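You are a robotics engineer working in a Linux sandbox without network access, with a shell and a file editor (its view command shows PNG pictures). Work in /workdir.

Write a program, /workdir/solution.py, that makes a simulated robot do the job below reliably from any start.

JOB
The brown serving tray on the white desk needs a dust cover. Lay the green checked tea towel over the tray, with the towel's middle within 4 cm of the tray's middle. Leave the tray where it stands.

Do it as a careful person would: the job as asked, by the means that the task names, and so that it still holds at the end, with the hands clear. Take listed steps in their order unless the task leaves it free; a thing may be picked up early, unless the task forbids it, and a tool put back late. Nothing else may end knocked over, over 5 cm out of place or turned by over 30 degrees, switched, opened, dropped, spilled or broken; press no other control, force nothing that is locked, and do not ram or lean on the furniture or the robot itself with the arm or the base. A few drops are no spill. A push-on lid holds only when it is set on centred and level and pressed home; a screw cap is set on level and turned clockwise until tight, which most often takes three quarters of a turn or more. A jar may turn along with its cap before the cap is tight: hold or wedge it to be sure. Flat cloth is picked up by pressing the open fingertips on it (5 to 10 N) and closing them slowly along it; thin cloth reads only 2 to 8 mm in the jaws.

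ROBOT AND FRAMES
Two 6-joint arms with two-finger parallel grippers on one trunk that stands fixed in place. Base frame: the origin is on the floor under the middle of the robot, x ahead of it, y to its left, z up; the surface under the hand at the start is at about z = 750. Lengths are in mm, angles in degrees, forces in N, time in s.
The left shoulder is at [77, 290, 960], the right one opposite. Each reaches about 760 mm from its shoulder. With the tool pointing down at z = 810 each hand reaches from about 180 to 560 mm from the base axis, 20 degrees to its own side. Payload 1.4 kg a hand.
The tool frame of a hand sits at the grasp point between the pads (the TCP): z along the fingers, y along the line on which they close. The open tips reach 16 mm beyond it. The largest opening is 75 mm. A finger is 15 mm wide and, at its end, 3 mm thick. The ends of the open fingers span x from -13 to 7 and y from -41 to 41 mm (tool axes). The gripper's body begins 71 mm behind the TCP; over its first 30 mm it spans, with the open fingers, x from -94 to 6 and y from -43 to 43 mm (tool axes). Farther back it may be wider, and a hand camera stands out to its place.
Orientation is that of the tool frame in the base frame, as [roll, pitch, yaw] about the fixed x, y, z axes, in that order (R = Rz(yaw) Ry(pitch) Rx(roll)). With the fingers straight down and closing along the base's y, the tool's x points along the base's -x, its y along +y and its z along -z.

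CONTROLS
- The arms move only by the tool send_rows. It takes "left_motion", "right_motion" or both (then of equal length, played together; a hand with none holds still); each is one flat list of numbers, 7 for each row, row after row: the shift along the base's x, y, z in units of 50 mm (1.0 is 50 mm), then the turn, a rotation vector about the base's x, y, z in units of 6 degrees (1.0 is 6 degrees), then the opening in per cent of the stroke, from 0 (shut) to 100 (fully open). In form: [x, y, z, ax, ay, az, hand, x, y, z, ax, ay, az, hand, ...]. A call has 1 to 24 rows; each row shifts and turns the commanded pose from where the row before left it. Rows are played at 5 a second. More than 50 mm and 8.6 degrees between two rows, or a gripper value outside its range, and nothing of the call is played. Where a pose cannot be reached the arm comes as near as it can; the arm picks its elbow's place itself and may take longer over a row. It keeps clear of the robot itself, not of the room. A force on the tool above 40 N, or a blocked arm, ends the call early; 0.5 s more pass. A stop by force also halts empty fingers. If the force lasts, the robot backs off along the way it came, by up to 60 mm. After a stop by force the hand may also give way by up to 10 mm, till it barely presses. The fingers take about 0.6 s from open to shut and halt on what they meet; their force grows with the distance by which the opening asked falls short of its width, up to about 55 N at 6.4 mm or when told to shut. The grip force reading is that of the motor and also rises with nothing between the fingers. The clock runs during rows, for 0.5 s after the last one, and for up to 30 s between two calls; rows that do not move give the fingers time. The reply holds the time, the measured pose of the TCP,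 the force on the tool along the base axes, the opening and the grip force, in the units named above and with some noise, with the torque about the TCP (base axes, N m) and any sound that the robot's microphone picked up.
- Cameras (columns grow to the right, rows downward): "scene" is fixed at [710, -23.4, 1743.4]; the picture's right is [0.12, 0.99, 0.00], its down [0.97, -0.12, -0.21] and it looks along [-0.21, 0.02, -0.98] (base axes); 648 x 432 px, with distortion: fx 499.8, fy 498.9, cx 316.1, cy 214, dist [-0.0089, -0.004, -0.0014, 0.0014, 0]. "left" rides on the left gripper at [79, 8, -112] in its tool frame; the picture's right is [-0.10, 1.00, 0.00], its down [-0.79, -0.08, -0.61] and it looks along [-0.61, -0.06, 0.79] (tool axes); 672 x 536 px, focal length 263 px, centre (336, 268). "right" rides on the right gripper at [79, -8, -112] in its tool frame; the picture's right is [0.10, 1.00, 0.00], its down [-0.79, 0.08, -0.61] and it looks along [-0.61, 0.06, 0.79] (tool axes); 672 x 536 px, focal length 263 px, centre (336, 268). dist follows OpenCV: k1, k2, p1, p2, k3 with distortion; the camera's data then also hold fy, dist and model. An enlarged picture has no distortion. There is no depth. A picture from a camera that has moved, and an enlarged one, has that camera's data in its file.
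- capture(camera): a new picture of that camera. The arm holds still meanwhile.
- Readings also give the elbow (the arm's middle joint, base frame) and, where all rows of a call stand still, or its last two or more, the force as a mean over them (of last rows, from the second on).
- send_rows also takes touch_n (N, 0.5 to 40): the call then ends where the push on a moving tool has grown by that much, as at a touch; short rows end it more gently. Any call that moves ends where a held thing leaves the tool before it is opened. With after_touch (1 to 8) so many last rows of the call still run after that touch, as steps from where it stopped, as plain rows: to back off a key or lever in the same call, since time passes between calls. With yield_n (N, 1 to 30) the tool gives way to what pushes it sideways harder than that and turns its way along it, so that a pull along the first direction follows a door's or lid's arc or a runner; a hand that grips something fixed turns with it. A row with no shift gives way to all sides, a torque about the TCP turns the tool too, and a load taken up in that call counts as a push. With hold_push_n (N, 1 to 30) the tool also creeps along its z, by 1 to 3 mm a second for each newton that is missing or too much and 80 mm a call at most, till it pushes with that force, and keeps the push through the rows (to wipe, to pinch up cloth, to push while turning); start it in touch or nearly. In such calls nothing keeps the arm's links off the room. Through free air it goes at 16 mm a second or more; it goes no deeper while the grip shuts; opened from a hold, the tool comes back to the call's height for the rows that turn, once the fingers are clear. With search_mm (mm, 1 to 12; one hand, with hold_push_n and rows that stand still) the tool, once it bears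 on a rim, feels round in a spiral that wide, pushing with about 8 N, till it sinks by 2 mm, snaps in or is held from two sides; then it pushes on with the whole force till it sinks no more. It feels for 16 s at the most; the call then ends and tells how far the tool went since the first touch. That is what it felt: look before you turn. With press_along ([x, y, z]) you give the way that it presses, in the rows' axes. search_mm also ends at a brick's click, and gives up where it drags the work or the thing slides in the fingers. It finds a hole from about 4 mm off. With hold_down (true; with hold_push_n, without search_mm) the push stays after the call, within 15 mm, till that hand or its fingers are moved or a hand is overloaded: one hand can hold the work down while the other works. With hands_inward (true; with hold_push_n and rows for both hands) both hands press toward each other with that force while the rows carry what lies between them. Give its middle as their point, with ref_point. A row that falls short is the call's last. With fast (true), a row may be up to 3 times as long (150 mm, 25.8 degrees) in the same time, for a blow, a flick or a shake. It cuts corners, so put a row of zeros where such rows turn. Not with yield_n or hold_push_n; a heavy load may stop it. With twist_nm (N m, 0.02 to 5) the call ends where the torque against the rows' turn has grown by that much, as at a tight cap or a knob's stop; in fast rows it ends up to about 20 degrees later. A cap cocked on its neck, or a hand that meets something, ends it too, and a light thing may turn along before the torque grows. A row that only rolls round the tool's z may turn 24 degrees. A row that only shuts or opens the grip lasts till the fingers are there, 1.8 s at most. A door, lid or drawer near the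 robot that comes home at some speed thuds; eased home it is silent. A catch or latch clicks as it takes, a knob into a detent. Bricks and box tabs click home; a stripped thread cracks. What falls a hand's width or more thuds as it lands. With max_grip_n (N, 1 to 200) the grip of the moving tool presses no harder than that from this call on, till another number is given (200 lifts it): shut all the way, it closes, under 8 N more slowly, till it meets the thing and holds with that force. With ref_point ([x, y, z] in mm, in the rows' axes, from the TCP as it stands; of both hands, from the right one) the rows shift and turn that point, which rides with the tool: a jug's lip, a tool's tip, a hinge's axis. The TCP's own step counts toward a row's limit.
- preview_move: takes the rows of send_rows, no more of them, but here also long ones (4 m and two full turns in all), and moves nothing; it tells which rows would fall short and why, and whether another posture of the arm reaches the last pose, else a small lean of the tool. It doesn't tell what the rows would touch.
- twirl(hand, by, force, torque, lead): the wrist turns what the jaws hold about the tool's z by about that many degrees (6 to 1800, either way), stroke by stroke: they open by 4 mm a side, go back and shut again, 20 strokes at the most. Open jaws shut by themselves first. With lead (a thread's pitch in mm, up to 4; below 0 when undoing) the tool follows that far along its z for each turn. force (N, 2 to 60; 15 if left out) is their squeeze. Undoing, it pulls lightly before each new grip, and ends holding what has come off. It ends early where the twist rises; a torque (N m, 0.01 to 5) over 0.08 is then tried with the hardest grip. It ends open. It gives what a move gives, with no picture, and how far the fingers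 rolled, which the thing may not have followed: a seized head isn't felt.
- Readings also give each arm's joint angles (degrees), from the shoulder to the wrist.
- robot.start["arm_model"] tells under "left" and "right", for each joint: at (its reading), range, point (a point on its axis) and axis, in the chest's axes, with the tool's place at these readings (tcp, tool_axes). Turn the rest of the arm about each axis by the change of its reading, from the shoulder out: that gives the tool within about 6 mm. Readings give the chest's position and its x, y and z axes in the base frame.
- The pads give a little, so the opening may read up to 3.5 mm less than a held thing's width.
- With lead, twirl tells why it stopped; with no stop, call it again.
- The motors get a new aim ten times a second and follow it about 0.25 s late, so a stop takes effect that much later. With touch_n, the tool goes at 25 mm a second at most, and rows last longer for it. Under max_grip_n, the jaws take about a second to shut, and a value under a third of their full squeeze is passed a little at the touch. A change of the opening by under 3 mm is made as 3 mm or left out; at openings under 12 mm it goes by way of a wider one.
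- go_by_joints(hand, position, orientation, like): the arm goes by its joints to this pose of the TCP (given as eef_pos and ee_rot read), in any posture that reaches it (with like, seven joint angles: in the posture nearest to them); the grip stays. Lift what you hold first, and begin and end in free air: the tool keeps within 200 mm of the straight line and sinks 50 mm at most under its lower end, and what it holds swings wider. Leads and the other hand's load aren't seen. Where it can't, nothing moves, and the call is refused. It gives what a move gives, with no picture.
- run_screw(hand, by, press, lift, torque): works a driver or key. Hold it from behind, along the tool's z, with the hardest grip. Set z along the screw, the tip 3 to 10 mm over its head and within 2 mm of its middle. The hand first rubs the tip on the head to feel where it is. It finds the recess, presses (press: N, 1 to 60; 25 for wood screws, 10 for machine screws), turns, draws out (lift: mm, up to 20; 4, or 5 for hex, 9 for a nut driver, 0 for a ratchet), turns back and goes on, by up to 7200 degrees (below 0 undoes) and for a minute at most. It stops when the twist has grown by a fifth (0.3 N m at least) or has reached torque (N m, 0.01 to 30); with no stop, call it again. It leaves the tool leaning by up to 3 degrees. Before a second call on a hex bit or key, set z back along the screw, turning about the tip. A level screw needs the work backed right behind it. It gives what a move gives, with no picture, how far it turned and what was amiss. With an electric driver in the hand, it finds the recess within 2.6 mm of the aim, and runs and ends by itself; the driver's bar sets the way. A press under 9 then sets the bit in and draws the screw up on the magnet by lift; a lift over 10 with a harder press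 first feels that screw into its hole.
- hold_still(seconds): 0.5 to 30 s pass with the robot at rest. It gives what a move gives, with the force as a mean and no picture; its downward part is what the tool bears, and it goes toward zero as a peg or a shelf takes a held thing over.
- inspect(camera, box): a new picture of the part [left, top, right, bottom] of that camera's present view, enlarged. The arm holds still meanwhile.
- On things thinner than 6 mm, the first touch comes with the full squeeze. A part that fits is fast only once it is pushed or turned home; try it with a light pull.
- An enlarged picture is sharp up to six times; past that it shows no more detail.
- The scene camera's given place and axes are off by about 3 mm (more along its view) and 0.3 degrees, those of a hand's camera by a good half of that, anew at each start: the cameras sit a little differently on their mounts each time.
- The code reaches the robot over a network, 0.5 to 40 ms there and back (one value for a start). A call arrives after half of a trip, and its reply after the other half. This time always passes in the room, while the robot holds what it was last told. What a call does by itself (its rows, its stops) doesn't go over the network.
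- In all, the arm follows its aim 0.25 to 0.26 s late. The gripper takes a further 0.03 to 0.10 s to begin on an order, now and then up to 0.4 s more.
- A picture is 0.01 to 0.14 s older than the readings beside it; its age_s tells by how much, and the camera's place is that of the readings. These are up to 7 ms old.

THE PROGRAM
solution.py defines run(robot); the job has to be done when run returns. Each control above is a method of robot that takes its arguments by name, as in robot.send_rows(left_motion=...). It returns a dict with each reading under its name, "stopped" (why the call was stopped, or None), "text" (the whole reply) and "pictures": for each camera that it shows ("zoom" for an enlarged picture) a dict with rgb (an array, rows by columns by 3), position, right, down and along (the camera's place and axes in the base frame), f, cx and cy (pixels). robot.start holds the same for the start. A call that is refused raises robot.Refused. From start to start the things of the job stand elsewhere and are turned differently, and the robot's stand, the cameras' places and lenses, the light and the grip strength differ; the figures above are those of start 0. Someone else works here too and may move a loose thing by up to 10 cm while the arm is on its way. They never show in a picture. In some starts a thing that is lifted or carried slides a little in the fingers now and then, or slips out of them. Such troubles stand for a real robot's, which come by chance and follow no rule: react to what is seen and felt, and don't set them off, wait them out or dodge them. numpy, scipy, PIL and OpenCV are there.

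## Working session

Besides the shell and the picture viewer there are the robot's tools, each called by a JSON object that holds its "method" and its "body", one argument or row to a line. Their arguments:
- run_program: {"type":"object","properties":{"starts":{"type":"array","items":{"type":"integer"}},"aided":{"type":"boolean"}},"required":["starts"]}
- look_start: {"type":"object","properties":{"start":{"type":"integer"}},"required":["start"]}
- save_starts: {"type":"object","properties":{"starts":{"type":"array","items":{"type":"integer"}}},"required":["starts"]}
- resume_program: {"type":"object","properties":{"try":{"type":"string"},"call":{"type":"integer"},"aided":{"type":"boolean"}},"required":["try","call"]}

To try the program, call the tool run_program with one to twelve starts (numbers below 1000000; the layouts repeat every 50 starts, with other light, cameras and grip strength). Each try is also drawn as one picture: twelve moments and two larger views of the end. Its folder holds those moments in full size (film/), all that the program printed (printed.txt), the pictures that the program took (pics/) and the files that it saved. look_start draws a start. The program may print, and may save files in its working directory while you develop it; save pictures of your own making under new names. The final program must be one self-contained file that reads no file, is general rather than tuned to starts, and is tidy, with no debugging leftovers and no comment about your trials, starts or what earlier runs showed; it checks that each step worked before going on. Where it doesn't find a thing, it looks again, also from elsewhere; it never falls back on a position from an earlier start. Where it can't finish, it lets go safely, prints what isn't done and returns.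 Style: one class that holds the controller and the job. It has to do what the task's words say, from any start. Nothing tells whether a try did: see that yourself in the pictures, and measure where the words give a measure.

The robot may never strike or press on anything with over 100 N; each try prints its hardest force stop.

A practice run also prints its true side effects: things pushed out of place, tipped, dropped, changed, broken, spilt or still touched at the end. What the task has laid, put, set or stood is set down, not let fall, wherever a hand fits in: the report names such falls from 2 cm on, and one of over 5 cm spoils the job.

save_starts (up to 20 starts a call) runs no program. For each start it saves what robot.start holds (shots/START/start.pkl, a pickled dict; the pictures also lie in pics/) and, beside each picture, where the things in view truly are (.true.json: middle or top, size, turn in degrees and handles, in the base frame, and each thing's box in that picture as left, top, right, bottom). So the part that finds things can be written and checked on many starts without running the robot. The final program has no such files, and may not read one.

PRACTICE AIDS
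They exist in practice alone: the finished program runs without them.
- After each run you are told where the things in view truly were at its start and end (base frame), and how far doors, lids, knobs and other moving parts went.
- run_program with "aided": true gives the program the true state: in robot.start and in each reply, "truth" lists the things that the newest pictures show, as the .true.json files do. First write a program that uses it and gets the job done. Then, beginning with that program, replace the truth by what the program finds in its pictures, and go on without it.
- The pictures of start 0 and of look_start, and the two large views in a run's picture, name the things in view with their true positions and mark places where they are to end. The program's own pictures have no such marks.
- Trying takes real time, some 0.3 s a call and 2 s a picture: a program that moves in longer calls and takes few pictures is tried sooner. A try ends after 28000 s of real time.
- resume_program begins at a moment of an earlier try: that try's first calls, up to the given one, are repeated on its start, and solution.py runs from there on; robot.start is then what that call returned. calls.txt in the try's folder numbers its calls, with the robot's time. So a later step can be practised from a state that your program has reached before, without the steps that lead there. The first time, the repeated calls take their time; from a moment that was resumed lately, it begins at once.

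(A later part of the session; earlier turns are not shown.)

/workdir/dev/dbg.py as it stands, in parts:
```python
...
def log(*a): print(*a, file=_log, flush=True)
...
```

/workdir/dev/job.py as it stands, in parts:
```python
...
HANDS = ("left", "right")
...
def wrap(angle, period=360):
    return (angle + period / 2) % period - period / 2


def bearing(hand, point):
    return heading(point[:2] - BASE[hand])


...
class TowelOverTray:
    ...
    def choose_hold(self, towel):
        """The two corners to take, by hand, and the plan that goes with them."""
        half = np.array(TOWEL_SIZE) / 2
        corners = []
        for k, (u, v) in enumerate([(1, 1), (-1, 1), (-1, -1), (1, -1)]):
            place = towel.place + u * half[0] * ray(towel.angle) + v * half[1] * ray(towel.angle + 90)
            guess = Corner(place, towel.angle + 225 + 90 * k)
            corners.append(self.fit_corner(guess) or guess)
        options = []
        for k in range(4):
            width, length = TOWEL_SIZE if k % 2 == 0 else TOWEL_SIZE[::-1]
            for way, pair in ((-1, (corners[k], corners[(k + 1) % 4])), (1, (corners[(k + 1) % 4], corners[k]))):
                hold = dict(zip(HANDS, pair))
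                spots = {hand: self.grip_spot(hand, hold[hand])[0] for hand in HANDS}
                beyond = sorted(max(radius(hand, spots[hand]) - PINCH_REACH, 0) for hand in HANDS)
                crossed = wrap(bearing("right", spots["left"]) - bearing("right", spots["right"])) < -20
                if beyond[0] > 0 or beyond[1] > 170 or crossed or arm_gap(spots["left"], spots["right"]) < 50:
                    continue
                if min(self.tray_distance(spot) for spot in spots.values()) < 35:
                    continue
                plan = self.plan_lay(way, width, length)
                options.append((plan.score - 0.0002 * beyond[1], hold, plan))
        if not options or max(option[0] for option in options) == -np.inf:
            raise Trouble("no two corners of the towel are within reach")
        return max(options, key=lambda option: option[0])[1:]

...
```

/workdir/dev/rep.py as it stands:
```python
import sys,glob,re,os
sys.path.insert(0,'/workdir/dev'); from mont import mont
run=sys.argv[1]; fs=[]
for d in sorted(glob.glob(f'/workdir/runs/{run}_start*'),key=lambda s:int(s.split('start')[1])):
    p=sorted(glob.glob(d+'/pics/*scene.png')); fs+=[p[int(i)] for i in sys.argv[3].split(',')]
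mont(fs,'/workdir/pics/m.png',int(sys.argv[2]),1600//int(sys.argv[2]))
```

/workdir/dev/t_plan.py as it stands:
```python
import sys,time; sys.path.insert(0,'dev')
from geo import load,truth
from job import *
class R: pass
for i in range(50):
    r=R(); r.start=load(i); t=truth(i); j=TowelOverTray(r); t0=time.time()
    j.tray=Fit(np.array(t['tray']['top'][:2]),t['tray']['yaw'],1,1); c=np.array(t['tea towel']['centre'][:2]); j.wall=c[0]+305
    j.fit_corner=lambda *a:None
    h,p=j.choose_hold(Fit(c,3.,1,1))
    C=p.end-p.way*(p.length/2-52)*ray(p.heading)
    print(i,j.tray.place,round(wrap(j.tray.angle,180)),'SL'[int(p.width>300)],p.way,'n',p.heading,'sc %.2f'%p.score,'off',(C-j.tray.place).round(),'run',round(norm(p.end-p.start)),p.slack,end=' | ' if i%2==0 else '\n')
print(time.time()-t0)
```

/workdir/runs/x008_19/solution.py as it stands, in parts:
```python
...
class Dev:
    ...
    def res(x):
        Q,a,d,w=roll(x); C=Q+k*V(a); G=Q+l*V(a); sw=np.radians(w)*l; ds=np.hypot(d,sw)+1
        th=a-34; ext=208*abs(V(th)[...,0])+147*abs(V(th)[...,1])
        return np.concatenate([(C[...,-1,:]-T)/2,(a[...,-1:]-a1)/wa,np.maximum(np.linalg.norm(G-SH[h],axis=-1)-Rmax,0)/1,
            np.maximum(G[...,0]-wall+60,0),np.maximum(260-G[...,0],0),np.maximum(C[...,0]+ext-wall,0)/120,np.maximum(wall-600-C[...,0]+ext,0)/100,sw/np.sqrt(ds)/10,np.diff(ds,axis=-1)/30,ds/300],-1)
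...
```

```bash
cd /workdir; python3 - <<'E'
s=open('dev/job.py').read()
s=s.replace('''                crossed = wrap(bearing("right", spots["left"]) - bearing("right", spots["right"])) < -20
''','''                crossed = all(bearing(hand, spots["left"]) < bearing(hand, spots["right"]) for hand in HANDS)
''')
open('dev/job.py','w').write(s)
E
python3 dev/t_plan.py | tr '|' '\n' | awk '{$1=$1};1' | grep -v "L 1 .*off \[-\?0\. *-\?0\.\]"; cat dev/job.py dev/dbg.py > solution.py
cat > dev/res.sh <<'E'
# usage: res.sh RUN  -> one block per start
for d in $(ls -d /workdir/runs/$1_start* | sort -t t -k3 -V); do echo "${d##*start}: $(grep -c PRESS $d/log.txt)p $(grep -E '^(RESULT|TROUBLE)' $d/log.txt | tr '\n' ';' | sed 's/RESULT //g')"; grep -E "NOTE" $d/log.txt | cut -c1-150 | head -${2:-3}; done
E
```

```text
5 [ 407. -136.] 42 S -1 n 25 sc 0.98 off [0. 0.] run 415 0
6 [ 663. -342.] -48 L 1 n 25 sc 0.89 off [-27. 10.] run 295 5
7 [ 766. -185.] -81 L 1 n 10 sc 0.54 off [-89. 15.] run 295 70
11 [ 415. -185.] -16 S -1 n -5 sc 0.98 off [0. 0.] run 400 0
12 [ 673. -188.] 45 L 1 n 10 sc 0.91 off [-5. -1.] run 295 0
13 [ 439. -135.] 21 S -1 n 15 sc 0.99 off [0. 0.] run 415 0
16 [ 375. -230.] -11 S -1 n 5 sc 0.99 off [0. 0.] run 415 0
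17 [ 473. -154.] -26 S -1 n 0 sc 0.96 off [0. 0.] run 380 0
19 [ 693. -185.] -17 L 1 n 10 sc 0.86 off [-21. 6.] run 295 5
23 [ 714. -136.] 61 L 1 n 10 sc 0.85 off [-34. -6.] run 295 20
24 [ 617. -470.] 88 L 1 n 25 sc 0.38 off [-38. 70.] run 215 0
25 [477. -95.] 16 S -1 n 10 sc 1.00 off [0. 0.] run 415 0
32 [ 527. -449.] 11 L 1 n 15 sc 0.80 off [-8. 29.] run 250 0
34 [ 482. -251.] -20 S -1 n 10 sc 0.93 off [0. 0.] run 350 0
37 [ 689. -138.] -71 L 1 n 10 sc 0.97 off [-10. -2.] run 295 0
39 [ 498. -202.] -3 S -1 n 10 sc 0.98 off [0. 0.] run 370 0
42 [ 477. -237.] 20 S -1 n 10 sc 0.99 off [0. 0.] run 370 0
48 [ 707. -243.] -72 L 1 n 15 sc 0.84 off [-44. 9.] run 295 25
49 [ 374. -196.] 40 S -1 n 10 sc 0.96 off [0. 0.] run 415 0
0.7709224224090576
```

{"method": "run_program", "body": {
  "starts": [14,12,23,7,30,21,24,4,16,39,5,8],
  "aided": true
}}

```text
start 14: the program ran to its end; ended at 83 s after 35 calls; force stops 0; side effects: none; picture: runs/016_start14/film.png
truly, at the start (base frame, mm): tea towel middle [600.0, 221.0, 751.0], its own corners [[387.0, 357.0, 752.0], [400.0, 62.0, 751.0], [816.0, 85.0, 754.0], [798.0, 381.0, 752.0]], 99% lying open; tray top [630.0, -271.0, 754.0], turned 99.0 degrees; serving tray middle [630.0, -271.0, 761.0], turned 99.0 degrees; sponge middle [500.0, -543.0, 766.0]
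truly, at the end (base frame, mm): tea towel middle [660.0, -283.0, 762.0], its own corners [[590.0, -506.0, 767.0], [782.0, -437.0, 751.0], [724.0, -95.0, 751.0], [473.0, -127.0, 751.0]], 81% lying open; tray top [630.0, -271.0, 754.0], turned 99.0 degrees; sponge middle [500.0, -543.0, 766.0]
truly, parts that move: lower desk drawer slides from 0 (shut) to 270 (open) mm: 0 at the start, 0 to 0 on the way, 0 at the end
The towel's middle is 20 mm from the tray's and 100% of the tray is covered.

start 12: the program ran to its end; ended at 80 s after 36 calls; force stops 0; side effects: none; picture: runs/016_start12/film.png
truly, at the start (base frame, mm): tea towel middle [600.0, 271.0, 751.0], its own corners [[387.0, 407.0, 752.0], [400.0, 112.0, 751.0], [816.0, 135.0, 754.0], [798.0, 431.0, 752.0]], 99% lying open; tray top [673.0, -188.0, 754.0], turned -135.0 degrees; serving tray middle [673.0, -188.0, 761.0], turned -135.0 degrees
truly, at the end (base frame, mm): tea towel middle [690.0, -181.0, 760.0], its own corners [[588.0, -398.0, 752.0], [849.0, -352.0, 762.0], [783.0, -45.0, 761.0], [533.0, -2.0, 752.0]], 76% lying open; tray top [675.0, -188.0, 754.0], turned -135.0 degrees; sponge middle [606.0, -450.0, 766.0]
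truly, parts that move: lower desk drawer slides from 0 (shut) to 270 (open) mm: 0 at the start, 0 to 0 on the way, 0 at the end
The towel's middle is 4 mm from the tray's and 89% of the tray is covered.

start 23: the program ran to its end; ended at 74 s after 36 calls; force stops 0; side effects: none; picture: runs/016_start23/film.png
truly, at the start (base frame, mm): tea towel middle [550.0, 271.0, 751.0], its own corners [[337.0, 407.0, 752.0], [350.0, 112.0, 751.0], [766.0, 135.0, 754.0], [748.0, 432.0, 752.0]], 99% lying open; tray top [714.0, -136.0, 754.0], turned 61.0 degrees; serving tray middle [714.0, -136.0, 761.0], turned 61.0 degrees
truly, at the end (base frame, mm): tea towel middle [696.0, -153.0, 760.0], its own corners [[612.0, -385.0, 752.0], [857.0, -302.0, 775.0], [802.0, 41.0, 751.0], [524.0, 14.0, 752.0]], 87% lying open; tray top [714.0, -136.0, 754.0], turned 61.0 degrees; sponge middle [518.0, -450.0, 766.0]
The towel's middle is 29 mm from the tray's and 94% of the tray is covered.

start 7: the program ran to its end; ended at 89 s after 43 calls; force stops 0; side effects: none; picture: runs/016_start7/film.png
truly, at the start (base frame, mm): tea towel middle [600.0, 171.0, 751.0], its own corners [[387.0, 307.0, 752.0], [400.0, 12.0, 751.0], [816.0, 35.0, 754.0], [798.0, 331.0, 752.0]], 99% lying open; tray top [766.0, -185.0, 754.0], turned -81.0 degrees
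truly, at the end (base frame, mm): tea towel middle [786.0, -178.0, 766.0], its own corners [[668.0, -275.0, 781.0], [816.0, -348.0, 751.0], [699.0, -144.0, 755.0], [776.0, 38.0, 751.0]], 37% lying open; tray top [766.0, -185.0, 754.0], turned -81.0 degrees; sponge middle [577.0, -550.0, 766.0]
The towel's middle is 9 mm from the tray's and 65% of the tray is covered.

start 30: the program ran to its end; ended at 76 s after 35 calls; force stops 0; side effects: none; picture: runs/016_start30/film.png
truly, at the start (base frame, mm): tea towel middle [550.0, 271.0, 751.0], its own corners [[337.0, 407.0, 752.0], [350.0, 112.0, 751.0], [766.0, 135.0, 754.0], [748.0, 432.0, 752.0]], 99% lying open; tray top [491.0, -260.0, 754.0], turned -92.0 degrees; serving tray middle [491.0, -260.0, 761.0], turned -92.0 degrees
truly, at the end (base frame, mm): tea towel middle [488.0, -264.0, 763.0], its own corners [[378.0, -483.0, 752.0], [621.0, -443.0, 751.0], [611.0, -92.0, 752.0], [329.0, -77.0, 752.0]], 80% lying open; tray top [491.0, -260.0, 754.0], turned -92.0 degrees; sponge middle [450.0, -563.0, 766.0]; serving tray middle [491.0, -260.0, 761.0], turned -92.0 degrees
truly, parts that move: lower desk drawer slides from 0 (shut) to 270 (open) mm: 0 at the start, 0 to 0 on the way, 0 at the end
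The towel's middle is 16 mm from the tray's and 99% of the tray is covered.

start 21: the program ran to its end; ended at 59 s after 28 calls; force stops 0; side effects: towel is still touched; picture: runs/016_start21/film.png
truly, at the start (base frame, mm): tea towel middle [500.0, 221.0, 751.0], its own corners [[287.0, 357.0, 752.0], [300.0, 62.0, 751.0], [716.0, 85.0, 754.0], [698.0, 382.0, 752.0]], 99% lying open; tray top [556.0, -239.0, 754.0], turned -58.0 degrees; serving tray middle [556.0, -239.0, 761.0], turned -58.0 degrees
truly, at the end (base frame, mm): tea towel middle [373.0, -259.0, 945.0], its own corners [[457.0, -433.0, 789.0], [447.0, -437.0, 1063.0], [367.0, -117.0, 1047.0], [257.0, -89.0, 830.0]], 15% lying open; tray top [556.0, -239.0, 754.0], turned -58.0 degrees; sponge middle [524.0, -500.0, 766.0]; serving tray middle [556.0, -239.0, 761.0], turned -58.0 degrees

start 24: the program ran to its end; ended at 70 s after 35 calls; force stops 0; side effects: none; picture: runs/016_start24/film.png
truly, at the start (base frame, mm): tea towel middle [550.0, 221.0, 751.0], its own corners [[337.0, 357.0, 752.0], [350.0, 62.0, 751.0], [766.0, 85.0, 754.0], [748.0, 382.0, 752.0]], 99% lying open; tray top [617.0, -470.0, 754.0], turned -92.0 degrees; serving tray middle [617.0, -470.0, 761.0], turned -92.0 degrees
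truly, at the end (base frame, mm): tea towel middle [598.0, -408.0, 762.0], its own corners [[585.0, -645.0, 763.0], [785.0, -529.0, 751.0], [657.0, -234.0, 752.0], [393.0, -284.0, 752.0]], 77% lying open; tray top [617.0, -470.0, 754.0], turned -92.0 degrees; sponge middle [450.0, -636.0, 766.0]
The towel's middle is 59 mm from the tray's and 92% of the tray is covered.

start 4: the program ran to its end; ended at 82 s after 36 calls; force stops 0; side effects: none; picture: runs/016_start4/film.png
truly, at the start (base frame, mm): tea towel middle [500.0, 221.0, 751.0], its own corners [[287.0, 357.0, 752.0], [300.0, 62.0, 751.0], [716.0, 85.0, 754.0], [698.0, 382.0, 752.0]], 99% lying open; tray top [404.0, -186.0, 754.0], turned -106.0 degrees; serving tray middle [404.0, -186.0, 761.0], turned -106.0 degrees; sponge middle [400.0, -432.0, 766.0]
truly, at the end (base frame, mm): tea towel middle [423.0, -176.0, 762.0], its own corners [[296.0, -384.0, 752.0], [569.0, -372.0, 751.0], [495.0, 10.0, 751.0], [282.0, 23.0, 753.0]], 82% lying open; tray top [404.0, -186.0, 754.0], turned -106.0 degrees; sponge middle [400.0, -432.0, 766.0]; serving tray middle [404.0, -186.0, 761.0], turned -106.0 degrees
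The towel's middle is 8 mm from the tray's and 99% of the tray is covered.

start 16: the program ran to its end; ended at 73 s after 27 calls; force stops 0; side effects: none; picture: runs/016_start16/film.png
truly, at the start (base frame, mm): tea towel middle [500.0, 171.0, 751.0], its own corners [[287.0, 307.0, 752.0], [300.0, 12.0, 751.0], [716.0, 35.0, 754.0], [698.0, 332.0, 752.0]], 99% lying open; tray top [375.0, -230.0, 754.0], turned 169.0 degrees; serving tray middle [375.0, -230.0, 761.0], turned 169.0 degrees; sponge middle [400.0, -436.0, 766.0]
truly, at the end (base frame, mm): tea towel middle [389.0, -228.0, 762.0], its own corners [[208.0, -136.0, 735.0], [254.0, -352.0, 751.0], [579.0, -385.0, 754.0], [595.0, -92.0, 752.0]], 84% lying open; tray top [375.0, -230.0, 754.0], turned 169.0 degrees; sponge middle [400.0, -436.0, 766.0]; serving tray middle [375.0, -230.0, 761.0], turned 169.0 degrees
The towel's middle is 19 mm from the tray's and 100% of the tray is covered.

start 39: the program ran to its end; ended at 65 s after 28 calls; force stops 0; side effects: none; picture: runs/016_start39/film.png
truly, at the start (base frame, mm): tea towel middle [500.0, 271.0, 751.0], its own corners [[287.0, 407.0, 752.0], [300.0, 112.0, 751.0], [716.0, 135.0, 754.0], [698.0, 432.0, 752.0]], 99% lying open; tray top [498.0, -202.0, 754.0], turned -3.0 degrees; serving tray middle [498.0, -202.0, 761.0], turned -3.0 degrees
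truly, at the end (base frame, mm): tea towel middle [481.0, -183.0, 763.0], its own corners [[289.0, -127.0, 751.0], [339.0, -336.0, 751.0], [697.0, -299.0, 754.0], [595.0, -38.0, 752.0]], 81% lying open; tray top [498.0, -202.0, 754.0], turned -3.0 degrees; sponge middle [540.0, -450.0, 766.0]; serving tray middle [498.0, -202.0, 761.0], turned -3.0 degrees
The towel's middle is 16 mm from the tray's and 100% of the tray is covered.

start 5: the program ran to its end; ended at 69 s after 27 calls; force stops 0; side effects: none; picture: runs/016_start5/film.png
truly, at the start (base frame, mm): tea towel middle [500.0, 221.0, 751.0], its own corners [[287.0, 357.0, 752.0], [300.0, 62.0, 751.0], [716.0, 85.0, 754.0], [698.0, 382.0, 752.0]], 99% lying open; tray top [407.0, -136.0, 754.0], turned -138.0 degrees; serving tray middle [407.0, -136.0, 761.0], turned -138.0 degrees
truly, at the end (base frame, mm): tea towel middle [417.0, -134.0, 763.0], its own corners [[201.0, -102.0, 750.0], [291.0, -275.0, 751.0], [646.0, -219.0, 754.0], [557.0, 64.0, 751.0]], 81% lying open; tray top [407.0, -136.0, 754.0], turned -138.0 degrees; sponge middle [284.0, -500.0, 766.0]; serving tray middle [407.0, -136.0, 761.0], turned -138.0 degrees
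The towel's middle is 27 mm from the tray's and 99% of the tray is covered.

start 8: the program ran to its end; ended at 70 s after 35 calls; force stops 0; side effects: none; picture: runs/016_start8/film.png
truly, at the start (base frame, mm): tea towel middle [550.0, 171.0, 751.0], its own corners [[337.0, 307.0, 752.0], [350.0, 12.0, 751.0], [766.0, 35.0, 754.0], [748.0, 332.0, 752.0]], 99% lying open; tray top [538.0, -172.0, 754.0], turned -113.0 degrees; serving tray middle [538.0, -172.0, 761.0], turned -113.0 degrees; sponge middle [450.0, -518.0, 766.0]
truly, at the end (base frame, mm): tea towel middle [553.0, -163.0, 765.0], its own corners [[361.0, -308.0, 752.0], [595.0, -375.0, 751.0], [725.0, -75.0, 754.0], [505.0, 73.0, 752.0]], 73% lying open; tray top [538.0, -172.0, 754.0], turned -113.0 degrees; sponge middle [450.0, -518.0, 766.0]
The towel's middle is 19 mm from the tray's and 96% of the tray is covered.
```

```bash
cd /workdir; bash dev/res.sh 016; python3 dev/rep.py 016 4 -1
```

```text
4: 3p seen [7. 3.] cover 0.991 true [19. 10.] |21| open 0.82 way 1 w 418.0 n 0 al/ac 19,10;
5: 2p seen [26.  7.] cover 0.995 true [10.  2.] |10| open 0.81 way -1 w 296.0 n 25 al/ac 10,-2;
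7: 4p seen [9. 0.] cover 0.648 true [20.  7.] |21| open 0.37 way 1 w 418.0 n 10 al/ac 21,3;
8: 3p seen [-3. 19.] cover 0.959 true [15.  9.] |17| open 0.73 way 1 w 418.0 n -15 al/ac 12,13;
12: 3p seen [1. 4.] cover 0.886 true [15.  7.] |17| open 0.76 way 1 w 418.0 n 10 al/ac 16,4;
14: 3p seen [ 17. -10.] cover 1.0 true [ 30. -12.] |32| open 0.81 way 1 w 418.0 n 15 al/ac 26,-19;
  NOTE stopped in row 3 (right hand): the arm was blocked; the commanded pose is now the measured one
16: 2p seen [19. -0.] cover 1.0 true [14.  2.] |14| open 0.84 way -1 w 296.0 n 5 al/ac 14,1;
21: 3p TROUBLE an arm did not get where it was sent;
  NOTE left hand out of reach, approached as far as the arm can: row 21 (row 21: joint 6 at its end (1 is at the shoulder); short by 5.0 mm and 7.0 de
  NOTE left hand out of reach, approached as far as the arm can: row 1 (row 1: joint 6 at its end (1 is at the shoulder); short by 4.0 mm and 7.0 degr
  NOTE left hand out of reach, approached as far as the arm can: row 1 (row 1: joint 6 at its end (1 is at the shoulder); short by 4.0 mm and 7.0 degr
23: 3p seen [-22. -19.] cover 0.942 true [-18. -17.] |25| open 0.87 way 1 w 418.0 n 10 al/ac -21,-14;
24: 3p seen [-29.  52.] cover 0.917 true [-19.  62.] |65| open 0.77 way 1 w 418.0 n 25 al/ac 9,64;
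30: 3p seen [-15.  -5.] cover 0.993 true [-3. -4.] |5| open 0.8 way 1 w 418.0 n 5 al/ac -3,-4;
39: 2p seen [-1. 16.] cover 1.0 true [-17.  19.] |25| open 0.81 way -1 w 296.0 n 10 al/ac -13,22;
  NOTE left hand out of reach, approached as far as the arm can: row 14 (row 14: the arm is stretched; short by 12.0 mm and 2.0 degrees)
  NOTE left hand out of reach, approached as far as the arm can: row 1 (row 1: the arm is stretched; short by 28.0 mm and 4.0 degrees)
  NOTE left hand out of reach, approached as far as the arm can: row 2 (row 2: the arm is stretched; short by 13.0 mm and 3.0 degrees)
```

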